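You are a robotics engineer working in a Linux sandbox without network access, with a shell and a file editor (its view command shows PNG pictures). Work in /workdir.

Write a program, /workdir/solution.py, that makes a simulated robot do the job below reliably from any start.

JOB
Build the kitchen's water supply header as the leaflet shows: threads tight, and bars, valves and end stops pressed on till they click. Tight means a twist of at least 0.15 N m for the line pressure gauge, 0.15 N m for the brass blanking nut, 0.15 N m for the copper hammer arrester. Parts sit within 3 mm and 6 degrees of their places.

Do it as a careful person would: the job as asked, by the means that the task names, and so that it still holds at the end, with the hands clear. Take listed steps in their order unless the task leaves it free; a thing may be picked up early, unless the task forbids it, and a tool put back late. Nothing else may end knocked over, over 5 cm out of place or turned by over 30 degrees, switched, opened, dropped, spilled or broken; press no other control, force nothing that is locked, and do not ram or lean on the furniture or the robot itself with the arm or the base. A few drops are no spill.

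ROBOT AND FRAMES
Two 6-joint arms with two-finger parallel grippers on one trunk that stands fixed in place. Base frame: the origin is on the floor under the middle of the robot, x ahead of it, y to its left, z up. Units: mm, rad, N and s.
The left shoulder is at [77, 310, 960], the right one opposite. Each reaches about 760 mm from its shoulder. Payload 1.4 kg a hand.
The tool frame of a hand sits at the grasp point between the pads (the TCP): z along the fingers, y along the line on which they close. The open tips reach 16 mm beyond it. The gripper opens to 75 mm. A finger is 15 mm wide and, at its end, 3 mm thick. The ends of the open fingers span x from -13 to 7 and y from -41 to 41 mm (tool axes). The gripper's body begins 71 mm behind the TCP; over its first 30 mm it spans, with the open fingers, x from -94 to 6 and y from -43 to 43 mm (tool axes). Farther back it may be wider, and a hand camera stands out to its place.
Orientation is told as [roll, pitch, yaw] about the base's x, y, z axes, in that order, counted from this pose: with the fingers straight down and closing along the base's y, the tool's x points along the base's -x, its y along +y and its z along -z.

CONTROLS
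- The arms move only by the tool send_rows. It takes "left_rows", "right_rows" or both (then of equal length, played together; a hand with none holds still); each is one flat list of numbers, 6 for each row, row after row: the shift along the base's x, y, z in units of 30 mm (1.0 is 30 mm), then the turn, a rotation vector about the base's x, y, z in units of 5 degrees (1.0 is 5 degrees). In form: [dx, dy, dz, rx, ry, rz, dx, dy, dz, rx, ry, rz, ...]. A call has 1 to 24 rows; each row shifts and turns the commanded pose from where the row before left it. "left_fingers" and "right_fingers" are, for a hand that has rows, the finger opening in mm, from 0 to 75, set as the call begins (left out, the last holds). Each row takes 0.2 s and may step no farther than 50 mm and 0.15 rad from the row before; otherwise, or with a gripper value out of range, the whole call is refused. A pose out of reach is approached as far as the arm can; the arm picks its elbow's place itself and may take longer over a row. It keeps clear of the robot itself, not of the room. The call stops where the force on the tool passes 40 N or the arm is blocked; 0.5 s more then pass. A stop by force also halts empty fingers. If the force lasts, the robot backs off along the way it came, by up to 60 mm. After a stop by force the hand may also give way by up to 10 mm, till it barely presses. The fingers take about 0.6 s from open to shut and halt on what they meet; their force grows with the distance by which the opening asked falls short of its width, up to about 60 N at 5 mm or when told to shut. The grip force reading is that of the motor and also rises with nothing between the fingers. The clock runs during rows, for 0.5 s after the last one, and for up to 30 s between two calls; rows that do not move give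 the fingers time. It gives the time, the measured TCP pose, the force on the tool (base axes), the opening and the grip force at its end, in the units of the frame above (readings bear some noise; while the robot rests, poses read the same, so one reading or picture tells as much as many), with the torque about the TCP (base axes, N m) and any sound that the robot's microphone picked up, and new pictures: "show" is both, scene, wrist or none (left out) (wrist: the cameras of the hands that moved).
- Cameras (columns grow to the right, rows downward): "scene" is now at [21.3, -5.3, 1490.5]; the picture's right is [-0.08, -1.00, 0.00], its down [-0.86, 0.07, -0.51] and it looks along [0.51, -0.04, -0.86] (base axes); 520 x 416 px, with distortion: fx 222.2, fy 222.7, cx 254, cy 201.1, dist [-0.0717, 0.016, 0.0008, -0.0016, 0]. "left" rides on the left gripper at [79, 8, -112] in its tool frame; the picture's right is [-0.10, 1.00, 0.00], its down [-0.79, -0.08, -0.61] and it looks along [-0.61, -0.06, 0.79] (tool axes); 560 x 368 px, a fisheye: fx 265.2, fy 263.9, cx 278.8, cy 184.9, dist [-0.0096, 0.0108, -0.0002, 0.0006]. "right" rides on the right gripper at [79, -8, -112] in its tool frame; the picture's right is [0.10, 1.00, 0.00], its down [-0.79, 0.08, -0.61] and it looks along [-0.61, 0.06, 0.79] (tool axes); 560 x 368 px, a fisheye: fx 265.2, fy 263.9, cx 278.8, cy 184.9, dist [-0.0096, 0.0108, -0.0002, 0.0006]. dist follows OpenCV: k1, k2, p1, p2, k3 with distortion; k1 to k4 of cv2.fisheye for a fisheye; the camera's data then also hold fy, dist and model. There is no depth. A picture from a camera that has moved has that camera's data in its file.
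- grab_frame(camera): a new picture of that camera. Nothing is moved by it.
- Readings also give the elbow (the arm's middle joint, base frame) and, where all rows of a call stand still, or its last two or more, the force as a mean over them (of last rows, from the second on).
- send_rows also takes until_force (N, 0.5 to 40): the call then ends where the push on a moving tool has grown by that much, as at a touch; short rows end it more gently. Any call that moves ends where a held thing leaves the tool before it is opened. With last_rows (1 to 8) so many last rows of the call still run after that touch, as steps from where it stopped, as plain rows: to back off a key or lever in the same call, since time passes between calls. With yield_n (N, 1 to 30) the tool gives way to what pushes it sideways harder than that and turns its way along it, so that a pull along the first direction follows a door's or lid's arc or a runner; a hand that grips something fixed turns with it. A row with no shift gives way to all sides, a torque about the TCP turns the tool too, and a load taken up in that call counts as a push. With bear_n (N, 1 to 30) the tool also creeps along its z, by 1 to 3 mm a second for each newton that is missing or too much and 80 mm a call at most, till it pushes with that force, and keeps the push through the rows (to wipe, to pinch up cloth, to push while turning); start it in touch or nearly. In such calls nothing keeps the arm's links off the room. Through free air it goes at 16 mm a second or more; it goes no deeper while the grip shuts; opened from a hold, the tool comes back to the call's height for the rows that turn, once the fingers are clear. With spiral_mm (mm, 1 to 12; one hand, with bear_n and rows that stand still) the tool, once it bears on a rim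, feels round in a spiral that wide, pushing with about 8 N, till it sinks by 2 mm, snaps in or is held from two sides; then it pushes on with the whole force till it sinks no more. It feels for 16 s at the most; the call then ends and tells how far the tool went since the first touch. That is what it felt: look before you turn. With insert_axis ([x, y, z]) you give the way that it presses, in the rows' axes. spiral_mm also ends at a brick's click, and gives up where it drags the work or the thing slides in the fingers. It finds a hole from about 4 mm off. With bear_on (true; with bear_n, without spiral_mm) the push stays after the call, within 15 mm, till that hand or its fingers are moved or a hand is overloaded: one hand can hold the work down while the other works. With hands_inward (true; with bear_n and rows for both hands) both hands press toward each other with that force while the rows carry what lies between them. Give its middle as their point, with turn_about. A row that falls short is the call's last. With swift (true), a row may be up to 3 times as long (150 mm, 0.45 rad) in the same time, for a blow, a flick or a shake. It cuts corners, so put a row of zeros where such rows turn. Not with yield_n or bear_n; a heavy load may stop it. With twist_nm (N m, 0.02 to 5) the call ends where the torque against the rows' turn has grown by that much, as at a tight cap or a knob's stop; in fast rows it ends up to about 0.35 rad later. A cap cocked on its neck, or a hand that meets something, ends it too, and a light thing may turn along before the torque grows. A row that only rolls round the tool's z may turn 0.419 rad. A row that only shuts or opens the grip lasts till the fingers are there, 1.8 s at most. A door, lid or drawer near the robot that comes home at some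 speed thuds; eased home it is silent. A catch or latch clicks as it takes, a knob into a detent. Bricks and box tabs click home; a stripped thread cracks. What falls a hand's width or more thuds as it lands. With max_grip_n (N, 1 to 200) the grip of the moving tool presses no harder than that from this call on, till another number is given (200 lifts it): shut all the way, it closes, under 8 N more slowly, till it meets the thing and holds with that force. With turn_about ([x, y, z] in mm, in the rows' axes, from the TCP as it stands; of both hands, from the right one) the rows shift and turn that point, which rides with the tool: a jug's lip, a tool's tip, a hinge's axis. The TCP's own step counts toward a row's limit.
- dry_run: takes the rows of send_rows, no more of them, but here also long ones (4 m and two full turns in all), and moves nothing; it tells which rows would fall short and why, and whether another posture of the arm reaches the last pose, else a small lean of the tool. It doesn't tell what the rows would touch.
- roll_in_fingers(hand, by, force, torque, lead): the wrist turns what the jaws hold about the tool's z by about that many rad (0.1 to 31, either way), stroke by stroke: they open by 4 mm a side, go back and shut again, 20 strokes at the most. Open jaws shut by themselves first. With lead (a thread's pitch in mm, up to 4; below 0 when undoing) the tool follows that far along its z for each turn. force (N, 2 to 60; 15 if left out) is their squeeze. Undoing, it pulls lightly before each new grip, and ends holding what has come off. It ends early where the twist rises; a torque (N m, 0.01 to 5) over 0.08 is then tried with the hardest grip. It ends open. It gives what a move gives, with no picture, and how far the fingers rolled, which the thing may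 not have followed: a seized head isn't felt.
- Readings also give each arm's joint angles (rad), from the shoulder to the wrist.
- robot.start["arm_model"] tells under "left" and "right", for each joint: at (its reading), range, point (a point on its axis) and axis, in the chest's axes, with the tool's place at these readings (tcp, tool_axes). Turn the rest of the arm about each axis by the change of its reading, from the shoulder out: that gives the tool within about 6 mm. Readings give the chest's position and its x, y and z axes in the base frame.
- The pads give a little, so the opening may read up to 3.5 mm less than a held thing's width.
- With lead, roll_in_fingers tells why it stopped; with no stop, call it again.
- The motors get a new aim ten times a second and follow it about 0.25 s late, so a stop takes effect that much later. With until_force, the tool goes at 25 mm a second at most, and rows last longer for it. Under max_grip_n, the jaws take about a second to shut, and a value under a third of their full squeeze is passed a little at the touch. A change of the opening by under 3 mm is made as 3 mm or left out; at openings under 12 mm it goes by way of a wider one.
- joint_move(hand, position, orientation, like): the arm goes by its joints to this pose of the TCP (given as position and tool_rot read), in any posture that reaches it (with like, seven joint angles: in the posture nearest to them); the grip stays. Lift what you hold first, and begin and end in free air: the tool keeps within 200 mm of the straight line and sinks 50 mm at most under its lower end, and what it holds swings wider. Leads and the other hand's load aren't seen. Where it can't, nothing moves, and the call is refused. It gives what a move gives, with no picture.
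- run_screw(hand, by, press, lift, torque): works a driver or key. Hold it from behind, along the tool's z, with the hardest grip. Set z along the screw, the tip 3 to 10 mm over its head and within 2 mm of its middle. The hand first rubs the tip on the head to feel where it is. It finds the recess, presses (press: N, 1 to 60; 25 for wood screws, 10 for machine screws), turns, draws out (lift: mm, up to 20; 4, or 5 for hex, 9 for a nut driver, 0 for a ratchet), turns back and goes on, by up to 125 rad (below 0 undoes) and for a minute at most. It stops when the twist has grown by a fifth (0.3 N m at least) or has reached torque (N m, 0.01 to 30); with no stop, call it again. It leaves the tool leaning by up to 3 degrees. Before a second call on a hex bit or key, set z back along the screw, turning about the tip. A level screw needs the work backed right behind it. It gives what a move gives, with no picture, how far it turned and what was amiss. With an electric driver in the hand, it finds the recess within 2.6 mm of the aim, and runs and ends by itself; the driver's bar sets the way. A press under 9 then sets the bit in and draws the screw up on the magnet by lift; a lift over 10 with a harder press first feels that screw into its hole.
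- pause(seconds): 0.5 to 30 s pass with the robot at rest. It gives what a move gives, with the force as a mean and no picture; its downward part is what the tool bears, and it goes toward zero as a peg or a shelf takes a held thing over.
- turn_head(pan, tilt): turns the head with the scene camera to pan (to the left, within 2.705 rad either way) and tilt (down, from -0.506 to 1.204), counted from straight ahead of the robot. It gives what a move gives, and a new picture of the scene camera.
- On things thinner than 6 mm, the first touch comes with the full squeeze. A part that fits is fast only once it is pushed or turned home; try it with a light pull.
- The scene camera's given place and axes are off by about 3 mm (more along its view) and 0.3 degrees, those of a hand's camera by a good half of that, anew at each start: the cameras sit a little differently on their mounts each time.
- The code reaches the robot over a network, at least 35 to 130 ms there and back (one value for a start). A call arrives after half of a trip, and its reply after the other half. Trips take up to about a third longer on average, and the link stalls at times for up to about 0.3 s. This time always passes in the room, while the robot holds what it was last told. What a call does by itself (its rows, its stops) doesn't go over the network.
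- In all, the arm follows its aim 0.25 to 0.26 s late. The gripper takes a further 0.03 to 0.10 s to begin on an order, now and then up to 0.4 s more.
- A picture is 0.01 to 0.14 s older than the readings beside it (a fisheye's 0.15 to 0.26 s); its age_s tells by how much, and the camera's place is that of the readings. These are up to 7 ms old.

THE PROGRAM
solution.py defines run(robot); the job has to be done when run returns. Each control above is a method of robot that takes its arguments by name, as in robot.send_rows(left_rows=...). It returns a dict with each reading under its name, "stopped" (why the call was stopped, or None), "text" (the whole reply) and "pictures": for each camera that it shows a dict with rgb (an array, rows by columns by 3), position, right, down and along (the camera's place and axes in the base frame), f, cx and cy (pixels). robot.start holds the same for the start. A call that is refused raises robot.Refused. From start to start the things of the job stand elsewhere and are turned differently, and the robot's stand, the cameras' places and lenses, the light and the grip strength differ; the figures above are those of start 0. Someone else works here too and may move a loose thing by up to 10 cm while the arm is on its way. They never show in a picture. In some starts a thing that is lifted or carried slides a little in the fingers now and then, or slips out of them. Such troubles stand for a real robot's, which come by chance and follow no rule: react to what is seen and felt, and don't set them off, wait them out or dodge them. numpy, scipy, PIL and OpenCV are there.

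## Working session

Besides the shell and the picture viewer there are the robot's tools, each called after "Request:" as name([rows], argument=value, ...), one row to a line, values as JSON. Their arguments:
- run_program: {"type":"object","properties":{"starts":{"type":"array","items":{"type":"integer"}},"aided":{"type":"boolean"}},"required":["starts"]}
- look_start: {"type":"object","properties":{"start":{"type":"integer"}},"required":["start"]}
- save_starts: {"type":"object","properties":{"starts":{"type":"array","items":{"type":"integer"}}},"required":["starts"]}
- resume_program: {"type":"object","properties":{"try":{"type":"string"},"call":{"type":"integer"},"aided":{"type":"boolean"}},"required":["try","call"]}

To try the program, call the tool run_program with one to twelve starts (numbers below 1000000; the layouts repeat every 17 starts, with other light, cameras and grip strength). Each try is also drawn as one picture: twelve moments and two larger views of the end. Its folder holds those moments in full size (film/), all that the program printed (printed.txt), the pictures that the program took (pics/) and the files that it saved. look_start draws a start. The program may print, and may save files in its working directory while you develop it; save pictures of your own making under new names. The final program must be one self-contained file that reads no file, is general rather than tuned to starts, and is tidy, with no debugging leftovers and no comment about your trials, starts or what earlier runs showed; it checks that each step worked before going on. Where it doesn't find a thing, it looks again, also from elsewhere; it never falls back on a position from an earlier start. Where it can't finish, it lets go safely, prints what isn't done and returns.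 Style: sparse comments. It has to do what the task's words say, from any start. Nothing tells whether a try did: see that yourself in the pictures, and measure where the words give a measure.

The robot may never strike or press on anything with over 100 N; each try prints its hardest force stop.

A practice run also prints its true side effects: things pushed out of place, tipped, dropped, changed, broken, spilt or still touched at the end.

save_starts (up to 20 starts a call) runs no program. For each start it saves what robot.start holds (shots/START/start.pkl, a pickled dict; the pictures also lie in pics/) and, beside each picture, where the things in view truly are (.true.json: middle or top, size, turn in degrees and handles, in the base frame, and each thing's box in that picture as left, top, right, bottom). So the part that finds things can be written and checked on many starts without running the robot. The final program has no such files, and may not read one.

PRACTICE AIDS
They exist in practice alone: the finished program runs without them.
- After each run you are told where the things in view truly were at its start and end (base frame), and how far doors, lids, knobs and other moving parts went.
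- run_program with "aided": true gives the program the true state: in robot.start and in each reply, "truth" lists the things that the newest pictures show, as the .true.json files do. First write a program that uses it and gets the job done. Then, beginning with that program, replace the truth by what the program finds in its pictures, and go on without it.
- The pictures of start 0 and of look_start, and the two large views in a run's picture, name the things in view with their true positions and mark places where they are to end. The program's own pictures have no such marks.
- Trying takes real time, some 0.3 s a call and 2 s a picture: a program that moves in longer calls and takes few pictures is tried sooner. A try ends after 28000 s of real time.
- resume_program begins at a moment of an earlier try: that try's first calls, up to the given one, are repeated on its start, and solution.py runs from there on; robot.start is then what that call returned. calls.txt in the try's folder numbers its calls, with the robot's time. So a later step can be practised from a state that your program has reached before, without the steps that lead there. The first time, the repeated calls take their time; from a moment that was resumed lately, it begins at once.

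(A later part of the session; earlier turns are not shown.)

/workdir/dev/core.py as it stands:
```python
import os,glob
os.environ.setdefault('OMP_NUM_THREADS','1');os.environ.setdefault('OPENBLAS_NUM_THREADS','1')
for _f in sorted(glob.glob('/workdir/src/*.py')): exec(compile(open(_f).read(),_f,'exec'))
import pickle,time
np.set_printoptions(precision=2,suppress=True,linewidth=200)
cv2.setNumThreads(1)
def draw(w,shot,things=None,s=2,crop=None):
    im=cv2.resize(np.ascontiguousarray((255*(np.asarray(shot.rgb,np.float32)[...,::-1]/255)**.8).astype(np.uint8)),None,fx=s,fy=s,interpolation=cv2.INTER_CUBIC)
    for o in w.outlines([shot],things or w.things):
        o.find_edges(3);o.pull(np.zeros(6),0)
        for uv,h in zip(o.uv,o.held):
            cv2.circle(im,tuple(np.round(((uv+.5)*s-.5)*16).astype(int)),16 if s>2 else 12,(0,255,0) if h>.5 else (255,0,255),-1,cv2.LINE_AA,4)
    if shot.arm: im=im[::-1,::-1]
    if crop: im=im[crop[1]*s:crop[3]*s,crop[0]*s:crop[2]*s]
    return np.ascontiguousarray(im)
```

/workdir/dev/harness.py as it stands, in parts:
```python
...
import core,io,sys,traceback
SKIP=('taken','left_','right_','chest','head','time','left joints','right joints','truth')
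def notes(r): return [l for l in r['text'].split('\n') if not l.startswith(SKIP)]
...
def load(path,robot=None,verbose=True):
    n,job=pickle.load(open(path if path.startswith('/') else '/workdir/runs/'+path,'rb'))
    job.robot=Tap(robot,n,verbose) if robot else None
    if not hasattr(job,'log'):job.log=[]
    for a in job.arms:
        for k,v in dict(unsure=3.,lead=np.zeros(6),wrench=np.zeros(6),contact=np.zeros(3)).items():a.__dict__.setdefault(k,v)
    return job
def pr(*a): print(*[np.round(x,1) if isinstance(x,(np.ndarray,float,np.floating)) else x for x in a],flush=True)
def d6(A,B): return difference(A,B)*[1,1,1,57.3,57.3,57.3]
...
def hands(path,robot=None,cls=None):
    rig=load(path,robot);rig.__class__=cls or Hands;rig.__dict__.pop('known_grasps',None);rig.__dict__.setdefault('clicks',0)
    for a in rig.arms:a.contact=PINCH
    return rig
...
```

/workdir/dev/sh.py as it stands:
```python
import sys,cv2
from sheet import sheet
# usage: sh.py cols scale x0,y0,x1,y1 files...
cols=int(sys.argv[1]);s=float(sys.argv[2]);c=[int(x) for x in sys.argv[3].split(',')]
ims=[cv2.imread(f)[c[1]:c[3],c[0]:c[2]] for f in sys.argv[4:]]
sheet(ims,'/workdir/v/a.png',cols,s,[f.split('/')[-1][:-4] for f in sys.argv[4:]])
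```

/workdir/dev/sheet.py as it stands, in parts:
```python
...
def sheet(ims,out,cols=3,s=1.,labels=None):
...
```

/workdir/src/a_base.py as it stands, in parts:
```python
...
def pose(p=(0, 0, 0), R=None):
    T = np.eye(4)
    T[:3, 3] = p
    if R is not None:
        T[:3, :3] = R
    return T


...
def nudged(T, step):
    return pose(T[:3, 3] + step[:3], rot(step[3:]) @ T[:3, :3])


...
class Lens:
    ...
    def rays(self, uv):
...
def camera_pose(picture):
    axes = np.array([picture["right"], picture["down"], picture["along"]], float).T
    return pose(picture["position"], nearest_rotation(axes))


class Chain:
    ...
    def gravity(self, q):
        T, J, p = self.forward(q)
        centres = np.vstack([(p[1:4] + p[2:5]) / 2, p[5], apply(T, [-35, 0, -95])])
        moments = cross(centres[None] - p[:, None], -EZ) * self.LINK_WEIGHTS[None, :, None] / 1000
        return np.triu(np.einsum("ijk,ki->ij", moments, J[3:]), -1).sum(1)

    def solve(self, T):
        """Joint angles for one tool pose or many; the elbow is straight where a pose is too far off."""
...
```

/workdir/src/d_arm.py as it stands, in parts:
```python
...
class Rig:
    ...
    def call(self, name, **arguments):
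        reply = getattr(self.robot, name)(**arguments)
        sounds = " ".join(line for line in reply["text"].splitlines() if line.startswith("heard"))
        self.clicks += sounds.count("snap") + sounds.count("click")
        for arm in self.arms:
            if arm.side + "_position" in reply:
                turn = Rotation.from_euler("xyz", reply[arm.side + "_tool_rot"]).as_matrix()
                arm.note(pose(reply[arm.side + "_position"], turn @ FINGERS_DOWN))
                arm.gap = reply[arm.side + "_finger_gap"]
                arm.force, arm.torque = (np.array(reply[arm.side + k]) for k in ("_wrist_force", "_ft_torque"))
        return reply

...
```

View /workdir/v/a.png

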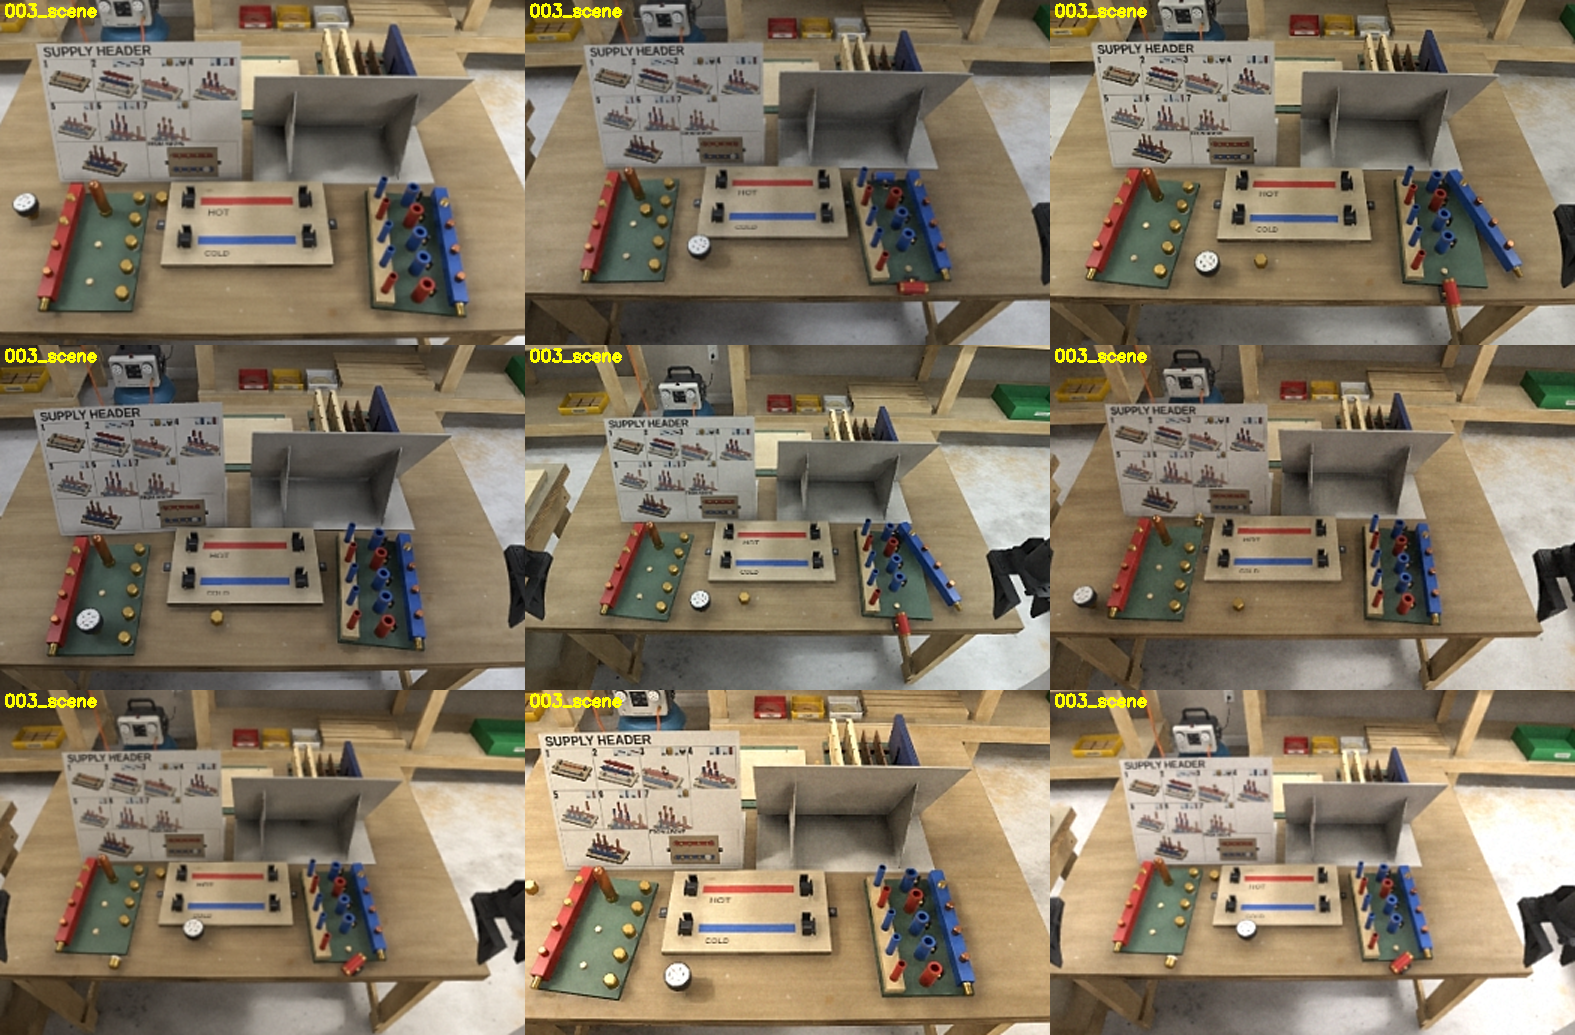

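```bash
cd /workdir/dev && cat > t6.py <<'E'
from harness import *
import json
def P(run,u,v,z=740):
    d=json.load(open(f'/workdir/runs/{run}/pics/003_scene.json'));d.setdefault('f',d.get('fx'));L=Lens(d);C=camera_pose(d)
    r=C[:3,:3]@L.rays(np.array([u,v],float));return C[:3,3]+r*(z-C[2,3])/r[2]
for run,ox,oy,pts in (('025_start67',0,0,[(62,183),(241,179),(252,181),(435,180),(0,343),(525,338),(525,185),(478,80),(247,222)]),('022_start48',1050,690,[(1147,866),(1272,864),(1283,864),(1408,864),(1050,975),(1530,975),(1470,790),(1080,790),(1278,893)]),('022_start40',525,345,[(622,522),(757,520),(905,520),(525,640),(1020,630),(945,455),(775,549)])):
    for x,y in pts: pr(run,(x,y),P(run,(x-ox)/1.5+90,(y-oy)/1.5+60))
E
python3 t6.py; cd ../runs; sed -n '/checkpoint 01/,$p' 025_start80/log.txt | grep -v " turn \| screw " | cut -c1-170 | head -120
```

```text
025_start67 (62, 183) [652.6 422.4 740. ]
025_start67 (241, 179) [662.4   9.9 740. ]
025_start67 (252, 181) [656.4 -15.2 740. ]
025_start67 (435, 180) [ 660.1 -441.7  740. ]
025_start67 (0, 343) [278.4 445.8 740. ]
025_start67 (525, 338) [ 283.2 -516.4  740. ]
025_start67 (525, 185) [ 646.2 -656.9  740. ]
025_start67 (478, 80) [1036.  -672.5  740. ]
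025_start67 (247, 222) [543.3  -3.4 740. ]
022_start48 (1147, 866) [695.9 436.3 740. ]
022_start48 (1272, 864) [701.8  69.6 740. ]
022_start48 (1283, 864) [701.7  37.7 740. ]
022_start48 (1408, 864) [ 703. -329.  740.]
022_start48 (1050, 975) [352.3 589.5 740. ]
022_start48 (1530, 975) [ 351.6 -563.3  740. ]
022_start48 (1470, 790) [1061.2 -628.1  740. ]
022_start48 (1080, 790) [1065.   782.4  740. ]
022_start48 (1278, 893) [596.4  49.  740. ]
022_start40 (622, 522) [698.4 461.5 740. ]
022_start40 (757, 520) [705.1  44.  740. ]
022_start40 (905, 520) [ 708.  -415.5  740. ]
022_start40 (525, 640) [314.8 606.6 740. ]
022_start40 (1020, 630) [ 341.7 -629.6  740. ]
022_start40 (945, 455) [1036.1 -651.   740. ]
022_start40 (775, 549) [594.4 -10.5 740. ]
== checkpoint 01 at call 113 t=213.3
   cpu 53
LEG nut left True 1.8 h [ 0.  0. 17.] from (-57, 55) to (0, 55) [636.2 -28.  793.4]
  #116 look nut q 57 doubt 1.0 [550.9 299.5 749.6] [ -0.   -0.4 -26.5]
!! #123 t=230.2 Trouble('the left arm finds no free way')
the left arm finds no free way
  #125 look nut q 68 doubt 1 [393.2  83.3 753.2] [ 0.5  0.3 -2. ] inhand [ 0.3  0.4 16.9] (-28, 55)
  #131 look nut q 63 doubt 1.5 [397.1  83.4 739.3] [0.3 0.2 0.4]
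LEG nut right True 1.7 h [ 0.  0. 17.] from (100, 50) to (30, 50) [636.1 -28.1 793.4]
  #135 look nut q 62 doubt 1.0 [397.4  83.  739.3] [0.2 0.1 1.6]
  #141 look nut q 64 doubt 1 [635.2 -27.5 813.5] [ -3.3   2.3 -72.1] inhand [-0.2  0.4 17.3] (101, 53)
  #146 look nut q 71 doubt 1 [636.  -28.5 801.7] [ -0.6   0.9 -71.2] inhand [-0.5  0.9 17. ] (101, 54)
  #146 t=266.8 lower nut 0 [-0.2 -0.5  8.3 -0.1  0.3 -0.9]
  #148 look nut q 72 doubt 1 [635.3 -27.7 801.6] [   0.4   -0.2 -123.9] inhand [-0.8  1.9 16.7] (101, 52)
  #151 t=273.3 stroke nut right [ 0.  0. 20.] 90.0 57
  #153 look nut q 63 doubt 1.0 [636.3 -29.  801.9] [   0.     0.3 -124.1]
  #166 look nut q 67 doubt 1.0 [636.3 -29.  800.1] [  -0.8   -0.4 -124.2]
  #175 look nut q 69 doubt 1.0 [636.5 -28.9 798.5] [  -0.6   -1.7 -123.7]
  #184 look nut q 68 doubt 1.0 [636.3 -29.  797.4] [  -0.4   -0.2 -123.5]
  #193 look nut q 66 doubt 1.0 [636.3 -28.9 796. ] [  -0.4    0.1 -124.8]
  #202 look nut q 64 doubt 1.0 [636.4 -28.9 794.3] [  -0.5    0.  -124.3]
  #205 look nut q 69 doubt 1.0 [636.5 -28.6 794.2] [  0.5   0.5 144.8]
  #216 look nut q 63 doubt 1.0 [636.5 -28.6 793.6] [-0.5  0.6 55.2]
  #227 look nut q 67 doubt 1.0 [636.5 -28.5 793.4] [  0.    0.6 -34.8]
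  #234 look nut q 60 doubt 1.0 [636.5 -28.8 793.2] [  0.1  -0.1 -70.8]
== checkpoint 02 at call 235 t=480.9
   cpu 63
LEG gauge right True 0.4 h [ 0.  0. 39.] from (34, 35) to (40, 35) [535.9 -88.1 793.4]
  #237 look gauge q 65 doubt 1.0 [443.2 158.7 739.2] [ 0.   0.3 23.4]
  #246 look gauge q 67 doubt 1 [535.5 -87.4 816.7] [ 0.2  0.1 29.4] inhand [ 0.6  0.7 38.5] (11, 35)
  #250 look gauge q 69 doubt 1 [535.9 -88.3 798.9] [-0.2  0.3 30.2] inhand [ 0.9  0.7 38.5] (11, 36)
  #250 t=500.1 lower gauge 0 [-0.  -0.2  5.4 -0.4  0.1  0.5]
  #252 look gauge q 72 doubt 1 [536.1 -88.  798.5] [  0.1   0.5 -29.2] inhand [ 0.6  0.7 38.6] (11, 36)
  #255 t=507.4 stroke gauge right [ 0.  0. 39.] 120.0 75
  #257 look gauge q 70 doubt 1.0 [536.1 -88.5 798.6] [ -0.3   0.1 -30. ]
  #267 look gauge q 70 doubt 1.0 [536.  -88.4 796.8] [  -0.3   -0.3 -147.9]
  #276 look gauge q 72 doubt 1.0 [536.1 -88.6 795.1] [-0.   0.1 92.6]
  #279 look gauge q 71 doubt 1.0 [536.1 -88.6 794.6] [ -0.2  -0.1 -27.5]
  #282 look gauge q 73 doubt 1.0 [536.1 -88.5 794.1] [  -0.2   -0.4 -147.6]
  #295 look gauge q 71 doubt 1.0 [536.1 -88.5 793.7] [-0.1  0.2 91.8]
  #304 look gauge q 71 doubt 1.0 [536.1 -88.6 793.6] [-0.1 -0.1 30.2]
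== checkpoint 03 at call 305 t=634.2
   cpu 69
LEG red valve right True 2.6 h [ 0.  0. 52.] from (74, 70) to (-20, 69) [636.8  31.9 793.4]
  #307 look red valve q 69 doubt 1.0 [ 569.9 -280.9  748.9] [ -0.2   0.  -87.2]
  #315 look red valve q 63 doubt 1 [633.5  31.7 816. ] [  1.5   1.1 178.7] inhand [-0.5 -0.9 52.6] (161, 70)
  #322 look red valve q 64 doubt 1 [635.9  31.9 803.6] [  -4.5   -0.4 -179.5] inhand [ 0.1 -1.  52.6] (161, 71)
  #322 t=658.5 lower red valve 0 [-0.9 -0.1 10.3 -0.4  2.1  0.7]
  #323 t=660.5 press red valve 4 [0.6 1.5 4.5] [ 0.2 -0.8  8.6 -0.9 -0.1 -0.3]
  #324 t=661.9 press red valve 9 [-6.1 -6.  10.5] [ 0.3 -0.3  4.  -0.2 -0.3 -0.2]
  #325 t=663.3 press red valve 14 [ 4.2  4.5 14.3] [-0.2 -0.2  4.3 -0.2 -0.3  0. ]
  #326  ['heard: snap']
  #326 t=664.7 press red valve 19 [-0.9 -1.8 17.9] [-1.   1.  -0.2  0.2  0.1 -0. ]
  #330 look red valve q 70 doubt 1.5 [635.8  31.8 793.4] [  -2.1   -0.4 -179.7]
  #330 t=668.7 check red valve [0.9 0.2 0.1] [ 0.4 -0.6  0.5]
== checkpoint 04 at call 330 t=668.7
   cpu 71
LEG red valve right False 10.0 h [ 1.  -3.5 29. ] from (-3, 5) to (120, 0) [ 421.4 -102.9  752.3]
  #332 look red valve q 71 doubt 1.0 [ 356.9 -319.5  751.9] [-89.8  -7.3 -12.4]
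  #338 look red valve q 73 doubt 1 [ 421.6 -101.7  764.5] [-51.2 -90.7  90.9] inhand [ 0.5 -3.6 29.6] (-29, -29, 90)
  #344 look red valve q 64 doubt 1.5 [417.3 -97.3 752. ] [-57.2 -90.   93.4]
LEG red valve left False 8.0 h [-0.  -2.5 59.2] from (-150, -23, 5) to (-90, 68) [436.3 -77.5 739.3]
  #347 look red valve q 65 doubt 1.0 [416.8 -97.3 751. ] [-65.7 -86.4 100.7]
  #353 look red valve q 67 doubt 1 [435.9 -74.5 752.1] [ -0.4  -2.5 179.2] inhand [-0.  -3.2 58.8] (91, 69)
  #359 look red valve q 68 doubt 1.5 [436.2 -79.1 738.7] [ -0.7  -0.9 172.2]
LEG red valve left True 0.5 h [ 0.  0. 40.] from (-28, 40) to (-20, 39) [637.   92.  793.4]
  #361 look red valve q 76 doubt 1.0 [435.9 -78.  738.9] [   0.1   -0.3 -179. ]
  #368 look red valve q 70 doubt 1 [638.1  91.1 819.8] [  1.5  -0.6 178. ] inhand [-1.1  0.3 40.9] (161, 40)
  #372 look red valve q 70 doubt 1 [636.4  92.4 799.4] [ -1.2   1.1 179.8] inhand [-1.1  0.5 40.8] (161, 38)
  #372 t=759.0 lower red valve 0 [-0.6  0.4  5.9 -0.9 -1.5  0.1]
  #373 t=761.0 press red valve 4 [-3.7  2.9  3.4] [-0.3 -0.2  0.4 -0.1  0.1  0. ]
  #374 t=762.4 press red valve 9 [ 5.6 -1.1  8.9] [ 0.4 -1.7  1.3  0.1  0.1 -0.1]
  #375 t=763.8 press red valve 14 [ 2.7 -0.9 13.6] [-1.3  0.  -0.2 -0.  -0.1  0. ]
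  #376 t=765.2 press red valve 19 [ 0.  -2.  17.7] [-0.7 -0.   0.1  0.1  0.1 -0.1]
  #377 t=766.6 press red valve 24 [-1.1  1.1 23.8] [-1.6 -0.4 -2.1  0.1  0.3 -0.4]
  #378 t=768.0 press red valve 28 [ 2.9 -1.9 26.4] [-2.9  0.8 -7.8  0.3  0.7 -0.2]
  #379 stopped in row 4 (left hand): the arm was blocked; the commanded pose is now the measured one ['stops so far: 1', 'stopped in row 4 (left hand): the arm was blocke
!! #379 t=769.8 Stopped('stopped in row 4 (left hand): the arm was blocked; the commanded pose is now the measured one')
stopped in row 4 (left hand): the arm was blocked; the commanded pose is now the measured one
  #380  ['stops so far: 1']
  #381  ['stops so far: 1']
  #382  ['stops so far: 1']
  #383 look red valve q 75 doubt 1 [ 432.1 -116.4  739.2] [  1.   -1.6 116.7] inhand [-0.5  0.  40.7] (164, 37)
  #384  ['stops so far: 1']
  #385  ['stops so far: 1']
  #386  ['stops so far: 1']
  #387  ['stops so far: 1']
  #388  ['stops so far: 1']
  #389 look red valve q 68 doubt 1.5 [ 434.9 -118.9  738.9] [ -0.   -0.1 120.2]
LEG red valve left True 0.5 h [ 0.  0. 40.] from (-70, 45) to (-10, 44) [637.   92.1 793.4]
  #390  ['stops so far: 1']
  #391  ['stops so far: 1']
  #392 look red valve q 68 doubt 1.0 [ 435.2 -119.   738.8] [ -0.   -0.1 120.5]
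  #393  ['stops so far: 1']
  #394  ['stops so far: 1']
  #395  ['stops so far: 1']
  #396  ['stops so far: 1']
  #397  ['stops so far: 1']
  #398 look red valve q 54 doubt 1 [636.1  94.6 821.4] [  -2.1    0.1 -178.2] inhand [ 0.6  0.1 38.2] (168, 45)
  #399  ['stops so far: 1']
  #400  ['stops so far: 1']
  #401 look red valve q 55 doubt 1 [636.5  92.3 802.7] [  -1.8   -0.3 -179.7] inhand [ 0.8  0.1 38.2] (168, 45)
  #401 t=802.7 lower red valve 0 [-0.4  0.1  9.2 -0.3  0.4  0.4]
  #402  ['stops so far: 1']
  #402 t=804.6 press red valve 4 [ 0.8 -0.3  5.4] [-0.7  0.2  0.7 -0.1  0.5  0.3]
  #403  ['stops so far: 1']
  #403 t=806.0 press red valve 9 [-3.5  2.3 11.3] [-0.4 -1.2  0.6 -0.2  0.1  0.1]
  #404  ['stops so far: 1']
  #404 t=807.4 press red valve 14 [ 1.4 -0.8 14. ] [-1.2 -1.1  0.1 -0.1  0.4  0.3]
  #405  ['stops so far: 1']
  #405 t=808.8 press red valve 19 [-2.7  1.2 18.5] [-0.7 -1.2 -0.5 -0.5  0.5 -0. ]
  #406  ['stops so far: 1']
  #406 t=810.2 press red valve 24 [-2.7  0.9 21.4] [-3.1 -1.3 -5.8 -0.3  0.9  0.1]
  #407 stopped in row 4 (left hand): the arm was blocked; the commanded pose is now the measured one ['stops so far: 2', 'stopped in row 4 (left hand): the arm was blocke
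!! #407 t=812.1 Stopped('stopped in row 4 (left hand): the arm was blocked; the commanded pose is now the measured one')
stopped in row 4 (left hand): the arm was blocked; the commanded pose is now the measured one
  #408  ['stops so far: 2']
  #409  ['stops so far: 2']
  #410  ['stops so far: 2']
  #411 look red valve q 62 doubt 1 [ 430.6 -117.   739.6] [  0.2  -1.5 118.1] inhand [-0.4  0.1 37.7] (169, 43)
```

```bash
cd /workdir/dev && cat > t6.py <<'E'
from harness import *
from sheet import sheet
f=open('/workdir/runs/025_start80/calls.pkl','rb');I={}
while True:
    try:n,name,kw,d=pickle.load(f)
    except EOFError:break
    if n in(307,315,322,330,332,338,344,347,353,359,361,368,372):
        for p in d['pictures'].values():I[n]=cv2.imdecode(p['png'],1)[::-1,::-1,::-1]
ims=[np.ascontiguousarray((255*(I[n][110:330,180:400]/255)**.7).astype(np.uint8)) for n in (307,315,330,332,338,353,361,368)]
sheet(ims,'/workdir/v/a.png',4,2,[str(n) for n in (307,315,330,332,338,353,361,368)])
E
python3 t6.py
```

```text
(no output)
```

View /workdir/v/a.png

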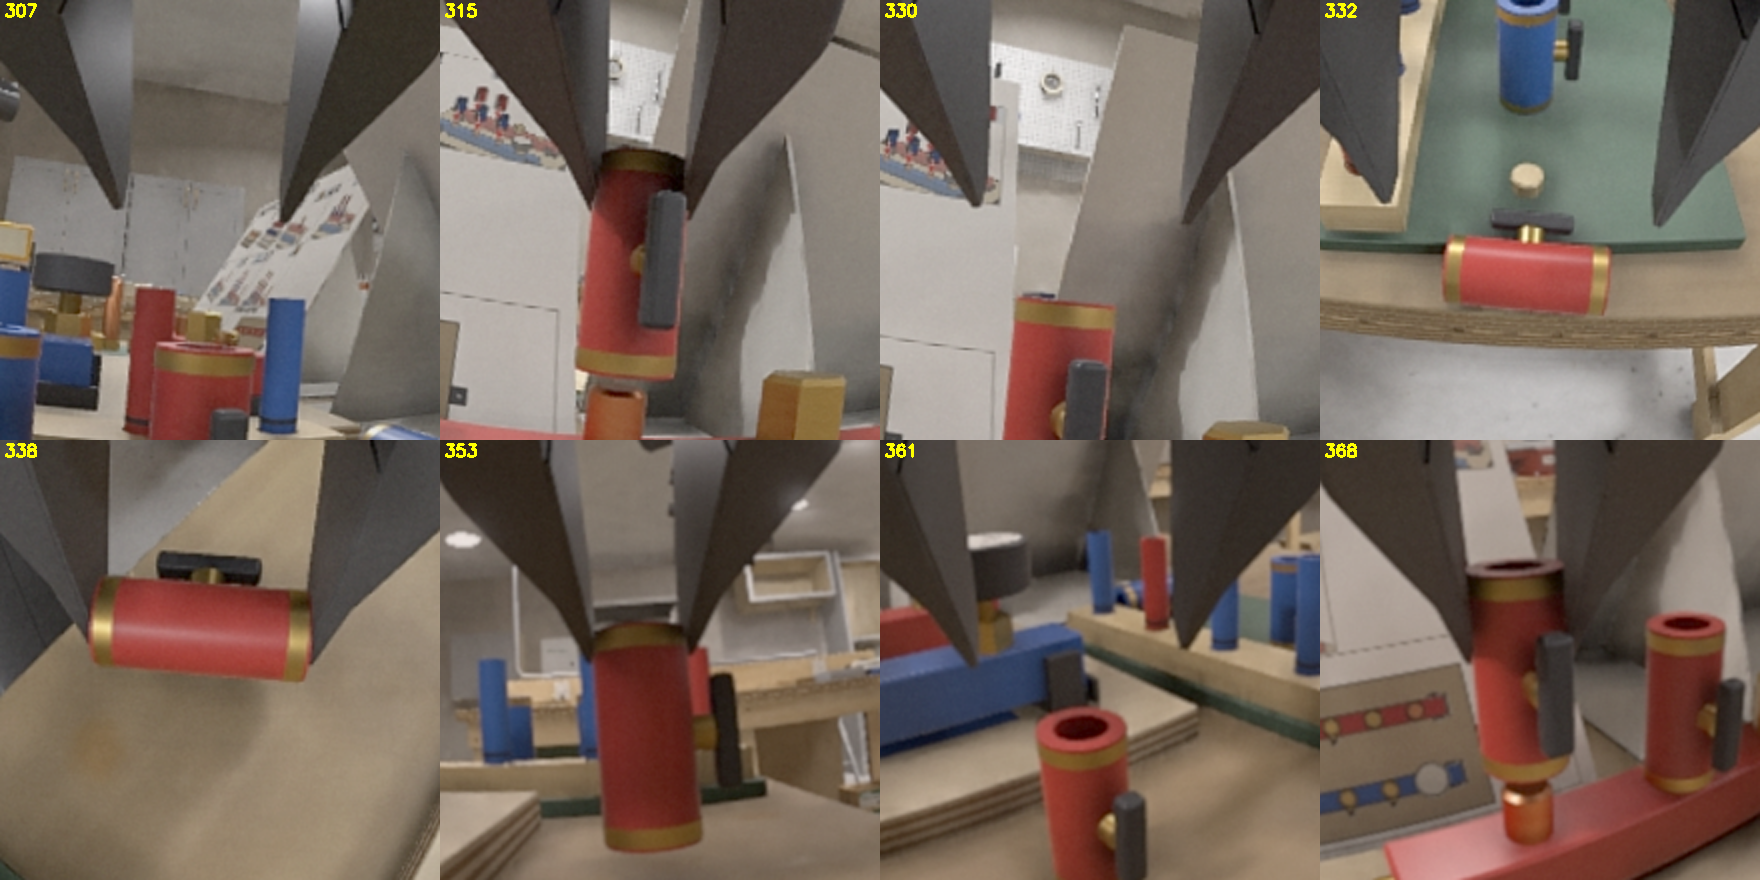

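```bash
cd /workdir/dev && sed -i "s/^SKIP=('taken',/SKIP=('taken','stops so far','stopped in',/" harness.py && cat > t6.py <<'E'
from harness import *
def replay(run,ck,lo,hi):
    job=hands(f'{run}/ck_{ck}.pkl',None,Job);n0=pickle.load(open(f'/workdir/runs/{run}/ck_{ck}.pkl','rb'))[0]
    f=open(f'/workdir/runs/{run}/calls.pkl','rb');aim={a.side:a.aim for a in job.arms}
    while True:
        n,name,kw,d=pickle.load(f)
        if n<=n0:continue
        if n>hi:break
        for a in job.arms:
            if a.side+'_rows' in kw:
                for r in np.reshape(kw[a.side+'_rows'],(-1,6)):aim[a.side]=nudged(aim[a.side],r*np.r_[[30]*3,[5*DEG]*3])
                rd=pose(d[a.side+'_position'],Rotation.from_euler('xyz',d[a.side+'_tool_rot']).as_matrix()@FINGERS_DOWN)
                if n>=lo:pr(n,a.side,d6(aim[a.side],rd),(a.chain.solve(aim[a.side])-a.chain.solve(rd))/DEG,'F',np.array(d[a.side+'_wrist_force']),'g',a.chain.gravity(a.chain.solve(rd)),d['stopped'] and 'STOP')
                if d['stopped']:aim[a.side]=rd
replay('025_start80','04',373,379);replay('025_start80','04',404,407);replay('025_start67','00',113,116)
E
python3 t6.py; cd ../runs; sed -n '/checkpoint 09/,$p' 025_start69/log.txt | grep  "lower\|LEG\|check\|!!\|press" | cut -c1-130 | head -110
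```

```text
373 left [-16.5   6.7 -29.2   2.2   4.7  -0. ] [ 0.1  1.8  1.1  2.3  0.3 -0.2] F [-3.7  2.9  3.4] g [ 0.  12.7  5.9  1.  -0.  -0. ] None
374 left [-41.9  16.3 -63.3   4.4  11.   -0.1] [ 0.   3.4  3.6  4.8  0.1 -0.2] F [ 5.6 -1.1  8.9] g [ 0.  12.7  5.9  1.  -0.   0. ] None
375 left [-64.9  25.2 -87.9   6.2  17.3  -0.2] [-0.2  6.   2.9  9.5 -0.4 -0.2] F [ 2.7 -0.9 13.6] g [ 0.  12.7  5.9  1.  -0.   0. ] None
376 left [ -94.    37.8 -114.3    8.7   23.5    0.1] [-0.3  7.7  5.2 12.1 -0.2 -0.1] F [ 0.  -2.  17.7] g [ 0.  12.7  5.9  1.  -0.   0. ] None
377 left [-123.    47.6 -134.5   11.    29.5    0.3] [-0.1  9.7  6.5 15.3 -0.   0.2] F [-1.1  1.1 23.8] g [ 0.  12.7  5.8  1.  -0.   0. ] None
378 left [-146.7   56.6 -143.8   13.1   34.2    0.4] [-0.1 11.1  7.1 18.4  0.3  0.3] F [ 2.9 -1.9 26.4] g [ 0.  12.7  5.8  1.  -0.   0. ] None
379 left [-177.7   69.1 -173.8   16.    42.3    0.7] [-0.2 14.7  6.9 23.6  0.3  0.5] F [-12.8   4.5   0.3] g [ 0.  12.6  5.9  1.  -0.   0. ] STOP
404 left [-65.4  26.9 -76.3   6.5  15.1  -0.9] [-0.   2.5  6.4  7.4 -0.3 -0.9] F [ 1.4 -0.8 14. ] g [ 0.  12.2  5.8  1.1 -0.1  0. ] None
405 left [ -98.    37.3 -101.4    9.1   22.1   -1.1] [ 0.2  4.   8.1 11.7 -0.4 -0.8] F [-2.7  1.2 18.5] g [ 0.  12.2  5.8  1.1 -0.1  0. ] None
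406 left [-129.4   51.5 -118.2   11.8   28.6   -1.2] [ 0.1  5.3  9.5 16.  -0.6 -0.9] F [-2.7  0.9 21.4] g [ 0.  12.1  5.7  1.1 -0.1  0. ] None
407 left [-164.3   62.5 -148.9   14.5   37.2   -1.6] [ 0.2  8.2 10.1 21.5 -1.2 -0.9] F [-10.5   4.4   0.9] g [ 0.  12.1  5.8  1.2 -0.1 -0. ] STOP
113 right [-36.5 -15.9 -59.3  -3.9   9.4   0.4] [ 0.1  5.9  2.7  1.4 -1.8 -0. ] F [ 0.3  0.4 17.3] g [ 0.  11.6  5.2  0.4 -0.1 -0. ] None
114 right [-48.6 -23.1 -74.3  -5.4  12.1   0.4] [ 0.1  7.5  3.6  2.  -2.  -0.1] F [ 0.4 -0.7 21.3] g [ 0.  11.6  5.2  0.4 -0.1 -0. ] None
115 right [-57.6 -28.6 -84.8  -6.3  14.    0.3] [ 0.   8.6  4.6  2.  -2.2 -0.1] F [ 0.6 -1.1 25. ] g [ 0.  11.6  5.2  0.4 -0.1 -0. ] None
116 right [-68.6 -35.2 -92.3  -7.4  16.2   0.3] [-0.   9.6  5.1  2.9 -2.4 -0.2] F [-1.5 -0.3 26.3] g [ 0.  11.6  5.1  0.4 -0.1 -0. ] None
== checkpoint 09 at call 473 t=969.6
LEG red pipe left True 0.4 h [ 0.  0. 52.] from (-58, 45) to (-30, 45) [587.5  29.7 830.8]
  #487 t=996.3 lower red pipe 0 [-1.4  0.9 21.4  0.2  0.  -0. ]
  #494 t=1003.3 lower red pipe 1 [-0.   0.4 12.   2.6  2.5 -1.8]
  #495 t=1005.5 press red pipe 4 [ 4.5 -2.3  4.6] [ 1.1 -0.7 -0.5  0.2 -0.3 -0.2]
  #496 t=1006.9 press red pipe 9 [-1.2 -0.3  7.6] [ 0.6  0.6 -0.6  0.2 -0.3 -0.2]
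  #500 t=1011.3 check red pipe [ 0.8 -0.5 -4.1] [ 3.2  3.3 20.9]
== checkpoint 10 at call 500 t=1011.3
LEG red pipe right True 0.6 h [ 0.  0. 52.] from (73, 55) to (30, 55) [587.4  90.  830.9]
  #516 t=1038.9 lower red pipe 0 [ 0.3  0.1 10.5 -0.1 -0.5 -0.2]
  #517 t=1041.0 press red pipe 4 [2.9 2.  5.8] [ 1.1  1.6 -1.3  0.3 -0.3 -0.1]
  #518 t=1042.4 press red pipe 9 [-4.8 -3.1  6.4] [-0.7  0.8 -2.5  0.4  0.1  0.2]
  #522 t=1046.8 check red pipe [-0.6 -0.7 -1.3] [ -2.8   1.2 -49.9]
== checkpoint 11 at call 522 t=1046.8
LEG blue pipe right True 0.3 h [ 0.  0. 52.] from (81, 30) to (40, 30) [486.8  30.  830.8]
  #535 t=1066.6 lower blue pipe 0 [-0.3 -0.2 10.5 -0.7  1.1  0.1]
  #536 t=1068.9 press blue pipe 4 [6.3 4.4 4. ] [ 0.3  0.1 -0.7  0.2 -0.2 -0.1]
  #537 t=1070.3 press blue pipe 9 [ 0.  -0.6  7.5] [-0.   0.2 -1.  -0.1  0.1  0.1]
  #541 t=1074.6 check blue pipe [ 0.9  0.  -0.7] [  0.9  -0.5 -49.9]
== checkpoint 12 at call 541 t=1074.6
LEG blue pipe right True 0.2 h [ 0.  0. 52.] from (-44, 25) to (20, 25) [487.1 -30.  830.7]
  #550 t=1092.6 lower blue pipe 0 [-0.3 -0.5 19.3 -0.2  0.1 -0.1]
  #556 t=1098.6 lower blue pipe 1 [-0.1 -0.2  6.8 -0.   0.1 -0. ]
  #557 t=1100.9 press blue pipe 4 [ 1.2 -0.2  5.4] [ 0.5 -0.  -1.1 -0.2  0.3 -0.1]
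  #558 t=1102.3 press blue pipe 9 [ 4.7  3.2 12.2] [ 0.6  0.6 -1.1 -0.   0.1  0.2]
  #562 t=1106.5 check blue pipe [ 0.4 -0.3 -0.3] [-0.4 -0.5 70.2]
== checkpoint 13 at call 562 t=1106.5
LEG blue pipe right True 0.4 h [ 0.  0. 52.] from (6, 40) to (30, 40) [486.8  90.4 831.1]
  #573 t=1126.6 lower blue pipe 0 [-1.3 -0.5 17.7 -0.1  0.1  0.2]
  #577 t=1132.2 lower blue pipe 1 [-0.6  0.6 17.3 -0.   0.4  0.4]
  #582 t=1138.2 lower blue pipe 2 [-2.  -1.4 17.6 -0.5  0.6  0.2]
  #589 t=1146.1 lower blue pipe 3 [-1.1 -0.5 17.7 -0.4  0.4  0. ]
  #595 t=1153.3 lower blue pipe 4 [-0.8 -0.  17.5 -0.1  0.3 -0.2]
  #599 t=1158.6 lower blue pipe 5 [-2.3 -1.5 17.1 -0.1  0.6  0.3]
  #605 t=1165.8 lower blue pipe 6 [ 0.   1.  17.3 -0.3  0.2  0.2]
  #610 t=1171.4 lower blue pipe 7 [-5.2 -3.3 19.  -1.8  3.1  2.7]
  #615 t=1178.5 lower blue pipe 8 [ 0.6 -0.4 18.5 -0.1  0.3  0. ]
  #621 t=1185.9 lower blue pipe 9 [-0.5  2.1 18.8 -0.2  0.3  0.3]
  #630 t=1195.5 lower blue pipe 10 [-2.7  0.3 18.6 -0.1  0.2  0. ]
  #636 t=1202.5 lower blue pipe 11 [ 0.7 -0.9 18.7 -0.1  0.4  0.4]
  #644 t=1211.0 lower blue pipe 12 [-0.6  1.6 19.  -0.1  0.1  0.1]
  #650 t=1217.9 lower blue pipe 13 [-1.4 -2.3 19.  -0.4  0.2  0.1]
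!! #652 t=1220.1 Trouble("the blue pipe doesn't go in")
LEG blue pipe left True 0.2 h [ 0.  0. 52.] from (-51, 25) to (-20, 25) [486.8  90.1 831. ]
  #675 t=1263.1 lower blue pipe 0 [-1.4 -1.6 19.3 -0.2  0.2 -0.4]
  #681 t=1270.2 lower blue pipe 1 [ 0.3  1.8 19.4  0.3  0.1 -0.4]
  #688 t=1277.5 lower blue pipe 2 [-0.4  0.2 18.3  0.2  0.2  0. ]
  #692 t=1282.9 lower blue pipe 3 [-0.3  0.7 18.8  0.1  0.3 -0.1]
  #699 t=1290.4 lower blue pipe 4 [-0.3  0.6 19.3  0.   0.1  0.2]
  #703 t=1295.7 lower blue pipe 5 [-1.4 -0.1 19.   0.2  0.3 -0. ]
  #708 t=1301.4 lower blue pipe 6 [ 1.6  0.6 17.6  0.1  0.2 -0. ]
  #712 t=1307.0 lower blue pipe 7 [-3.3  0.7 18.5  0.1  0.2 -0.2]
  #718 t=1313.8 lower blue pipe 8 [ 1.  -0.9 17.7  0.3  0.2 -0.1]
  #722 t=1319.3 lower blue pipe 9 [ 0.9  3.6 18.7  0.3  0.   0.1]
  #730 t=1328.0 lower blue pipe 10 [-2.5  1.7 18.7  0.4  0.2  0. ]
  #735 t=1334.5 lower blue pipe 11 [-0.1 -1.1 19.4  0.2  0.3 -0.1]
  #744 t=1344.1 lower blue pipe 12 [-0.4  2.4 18.8 -0.   0.1 -0.1]
  #748 t=1349.7 lower blue pipe 13 [-2.4 -1.3 18.6  0.1 -0.3 -0.1]
!! #750 t=1351.8 Trouble("the blue pipe doesn't go in")
LEG blue pipe left True 0.2 h [ 0.  0. 52.] from (-50, 29) to (-30, 30) [486.8  90.1 831. ]
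  #771 t=1383.5 lower blue pipe 0 [-0.7  0.3 19.4  0.1  0.3  0. ]
  #775 t=1389.1 lower blue pipe 1 [-0.2  0.5 19.4  0.1  0.2 -0. ]
  #781 t=1395.9 lower blue pipe 2 [ 0.1  0.7 19.4  0.3  0.1 -0. ]
  #785 t=1401.4 lower blue pipe 3 [-0.2  0.3 19.2  0.  -0.  -0.1]
  #792 t=1409.1 lower blue pipe 4 [-0.6  1.  19.3  0.2  0.  -0.1]
  #800 t=1417.0 lower blue pipe 5 [ 0.3 -0.1 12.2  1.   0.7  0. ]
  #801 t=1419.3 press blue pipe 4 [ 0.9 -1.   7.3] [ 1.1 -0.2  7.1  0.2 -0.1  0.1]
  #802 t=1420.7 press blue pipe 9 [-5.5  1.1 11.9] [ 1.1  0.4  7.5 -0.4 -0.6  0.2]
  #803 t=1422.2 press blue pipe 14 [-2.1  1.  15.7] [ 0.1  0.8  7.  -0.1 -0.1  0.2]
  #804 t=1423.6 press blue pipe 19 [ 1.   0.  20.1] [-1.7  1.5  4.7  0.2 -0.   0.1]
  #805 t=1425.0 press blue pipe 24 [ 1.6 -0.1 23.6] [-2.4  2.5 -6.2  0.7  0.8  0. ]
  #809 t=1429.8 check blue pipe [-6.9  4.1 -2.5] [ 5.3  1.3 90.3]
!! #809 t=1429.8 Trouble("the blue pipe isn't home")
LEG blue pipe left True 0.3 h [ 0.  0. 52.] from (-30, 25) to (-20, 30) [486.8  90.1 830.9]
  #819 t=1443.9 lower blue pipe 0 [-1.5  1.5 19.   0.2  0.3  0.3]
  #824 t=1449.2 lower blue pipe 1 [-0.2  0.3  8.3  0.9  1.9  0.2]
  #825 t=1451.6 press blue pipe 4 [ 2.1 -0.8  2.2] [ 1.1 -0.5 -4.1  0.2 -0.  -0.1]
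  #826 t=1453.0 press blue pipe 9 [ 1.1 -0.7  7.1] [ 1.1 -0.8 -3.2  0.  -0.1 -0.2]
  #830 t=1457.1 check blue pipe [ 0.8 -1.5 -3.7] [ -1.4   1.2 101.4]
== checkpoint 14 at call 830 t=1457.1
LEG stop left True 1.3 h [ 0.  0. 20.] from (31, 50) to (0, 50) [588.6  30.  885.9]
  #839 t=1473.7 lower stop 0 [-5.6  1.2  3.5  0.5  2.  -0.6]
  #844 t=1480.0 lower stop 1 [-6.4  2.2  3.5  0.9  2.2 -0.2]
  #849 t=1486.0 lower stop 2 [ 0.6 -0.2 19.5  0.1 -0.1 -0.2]
  #855 t=1492.9 lower stop 3 [-0.6  1.  19.8 -0.1 -0.2 -0.1]
  #861 t=1499.0 lower stop 4 [-6.5  3.8  6.6  1.1  1.7 -0.2]
  #865 t=1504.4 lower stop 5 [ 1.3 -1.6 19.8 -0.1 -0.1  0. ]
  #872 t=1511.8 lower stop 6 [ 0.9  0.1 19.5 -0.1 -0.3 -0.6]
  #879 t=1519.8 lower stop 7 [-7.3  2.8  4.8  0.7  1.8 -0.3]
  #885 t=1526.8 lower stop 8 [ 2.3 -3.  19.5 -0.3 -0.3 -0.2]
  #891 t=1533.7 lower stop 9 [ 1.8  1.8 19.  -0.3 -0.5 -0.3]
  #899 t=1542.1 lower stop 10 [-2.5 -1.3 19.5 -0.1 -0.3 -0.1]
  #906 t=1550.2 lower stop 11 [ 2.  -1.1 19.9 -0.  -0.3 -0.2]
  #913 t=1557.9 lower stop 12 [ 0.4  1.5 19.3 -0.2 -0.2 -0. ]
  #921 t=1566.7 lower stop 13 [-1.8 -0.4 19.6 -0.  -0.1  0.2]
!! #923 t=1568.8 Trouble("the stop doesn't go in")
LEG stop left True 1.3 h [ 0.  0. 20.] from (-81, 50) to (0, 50) [588.5  30.  885.8]
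  #944 t=1602.9 lower stop 0 [ 2.1  0.1 21.9 -0.  -0.7  0.1]
  #948 t=1608.0 lower stop 1 [ 1.7 -1.1 22.  -0.2 -0.8 -0.1]
  #956 t=1616.1 lower stop 2 [-5.6  1.8  2.6  0.7  1.8 -0.3]
  #960 t=1621.6 lower stop 3 [-5.3  1.   1.8  0.8  2.3 -0.3]
  #967 t=1628.9 lower stop 4 [ 1.3 -0.2 19.3  0.  -0.1 -0. ]
  #975 t=1637.9 lower stop 5 [ 0.1 -0.3 19.1  0.1 -0.1  0. ]
  #981 t=1644.5 lower stop 6 [ 2.   0.4 19.  -0.3 -0.4  0.1]
  #986 t=1650.7 lower stop 7 [-6.7  2.1  2.   0.8  1.8 -0. ]
  #991 t=1656.5 lower stop 8 [ 2.6 -2.8 19.8 -0.2 -0.4 -0. ]
  #997 t=1663.2 lower stop 9 [ 0.7  1.2 19.5 -0.   0.1 -0.1]
  #1004 t=1670.7 lower stop 10 [-7.6  0.4  1.9  0.7  1.9 -0.4]
  #1009 t=1677.3 lower stop 11 [ 1.8 -1.2 19.3  0.1  0.1  0.2]
  #1016 t=1684.8 lower stop 12 [ 0.7  2.2 19.8 -0.1 -0.3 -0.1]
```

```bash
cd /workdir && sed -n '/checkpoint 13/,/#605/p' runs/025_start69/log.txt | cut -c1-150; sed -n '/checkpoint 09/,/checkpoint 10/p' runs/025_start69/log.txt | grep look | cut -c1-150; cd runs/025_start69; python3 ../../dev/sh.py 4 0.9 330,180,790,736 ov_0500_left.jpg ov_0494_left.jpg $(ls ov_057*  | head -2) ov_0800_left.jpg ov_0809_left.jpg ov_0830_left.jpg $(ls ov_083[5-9]*|head -1)
```

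```text
== checkpoint 13 at call 562 t=1106.5
   cpu 90
LEG blue pipe right True 0.4 h [ 0.  0. 52.] from (6, 40) to (30, 40) [486.8  90.4 831.1]
  #564 look blue pipe q 69 doubt 1.0 [ 594.7 -244.7  748.4] [-0.1  0.  -2.9]
  #569 look blue pipe q 49 doubt 1 [489.8  94.1 860.8] [-1.2  2.5 19.7] inhand [-7.1 -1.4 51.2] (10, 42)
  #573 t=1126.6 lower blue pipe 0 [-1.3 -0.5 17.7 -0.1  0.1  0.2]
  #577 t=1132.2 lower blue pipe 1 [-0.6  0.6 17.3 -0.   0.4  0.4]
  #580 look blue pipe q 47 doubt 4 [487.5  90.9 862.5] [-0.1  0.2 19.9] inhand [-7.5 -1.7 51.3] (10, 43)
  #582 t=1138.2 lower blue pipe 2 [-2.  -1.4 17.6 -0.5  0.6  0.2]
  #589 t=1146.1 lower blue pipe 3 [-1.1 -0.5 17.7 -0.4  0.4  0. ]
  #592 look blue pipe q 47 doubt 7 [487.9  91.7 865.7] [-0.5  0.2 20.2] inhand [-7.7 -2.  51.1] (10, 43)
  #595 t=1153.3 lower blue pipe 4 [-0.8 -0.  17.5 -0.1  0.3 -0.2]
  #599 t=1158.6 lower blue pipe 5 [-2.3 -1.5 17.1 -0.1  0.6  0.3]
  #602 look blue pipe q 46 doubt 4 [487.5  91.1 862.1] [ 1.3 -1.7 19.1] inhand [-7.3 -1.8 51.5] (11, 41)
  #605 t=1165.8 lower blue pipe 6 [ 0.   1.  17.3 -0.3  0.2  0.2]
  #476 look red pipe q 64 doubt 1.0 [ 371.4 -217.9  748.7] [ 0.4  0.3 -6.6]
  #484 look red pipe q 53 doubt 1 [588.5  28.2 863. ] [-1.2 -0.9 19.6] inhand [ 0.7 -1.2 53.2] (-51, 44)
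  #494 look red pipe q 45 doubt 1 [587.4  30.2 842.8] [ 3.   2.  18.2] inhand [-0.5  1.3 53.2] (-49, 47)
  #500 look red pipe q 58 doubt 1.5 [588.2  29.3 826.7] [ 3.2  3.3 20.9]ls: cannot access 'ov_057*': No such file or directory
```

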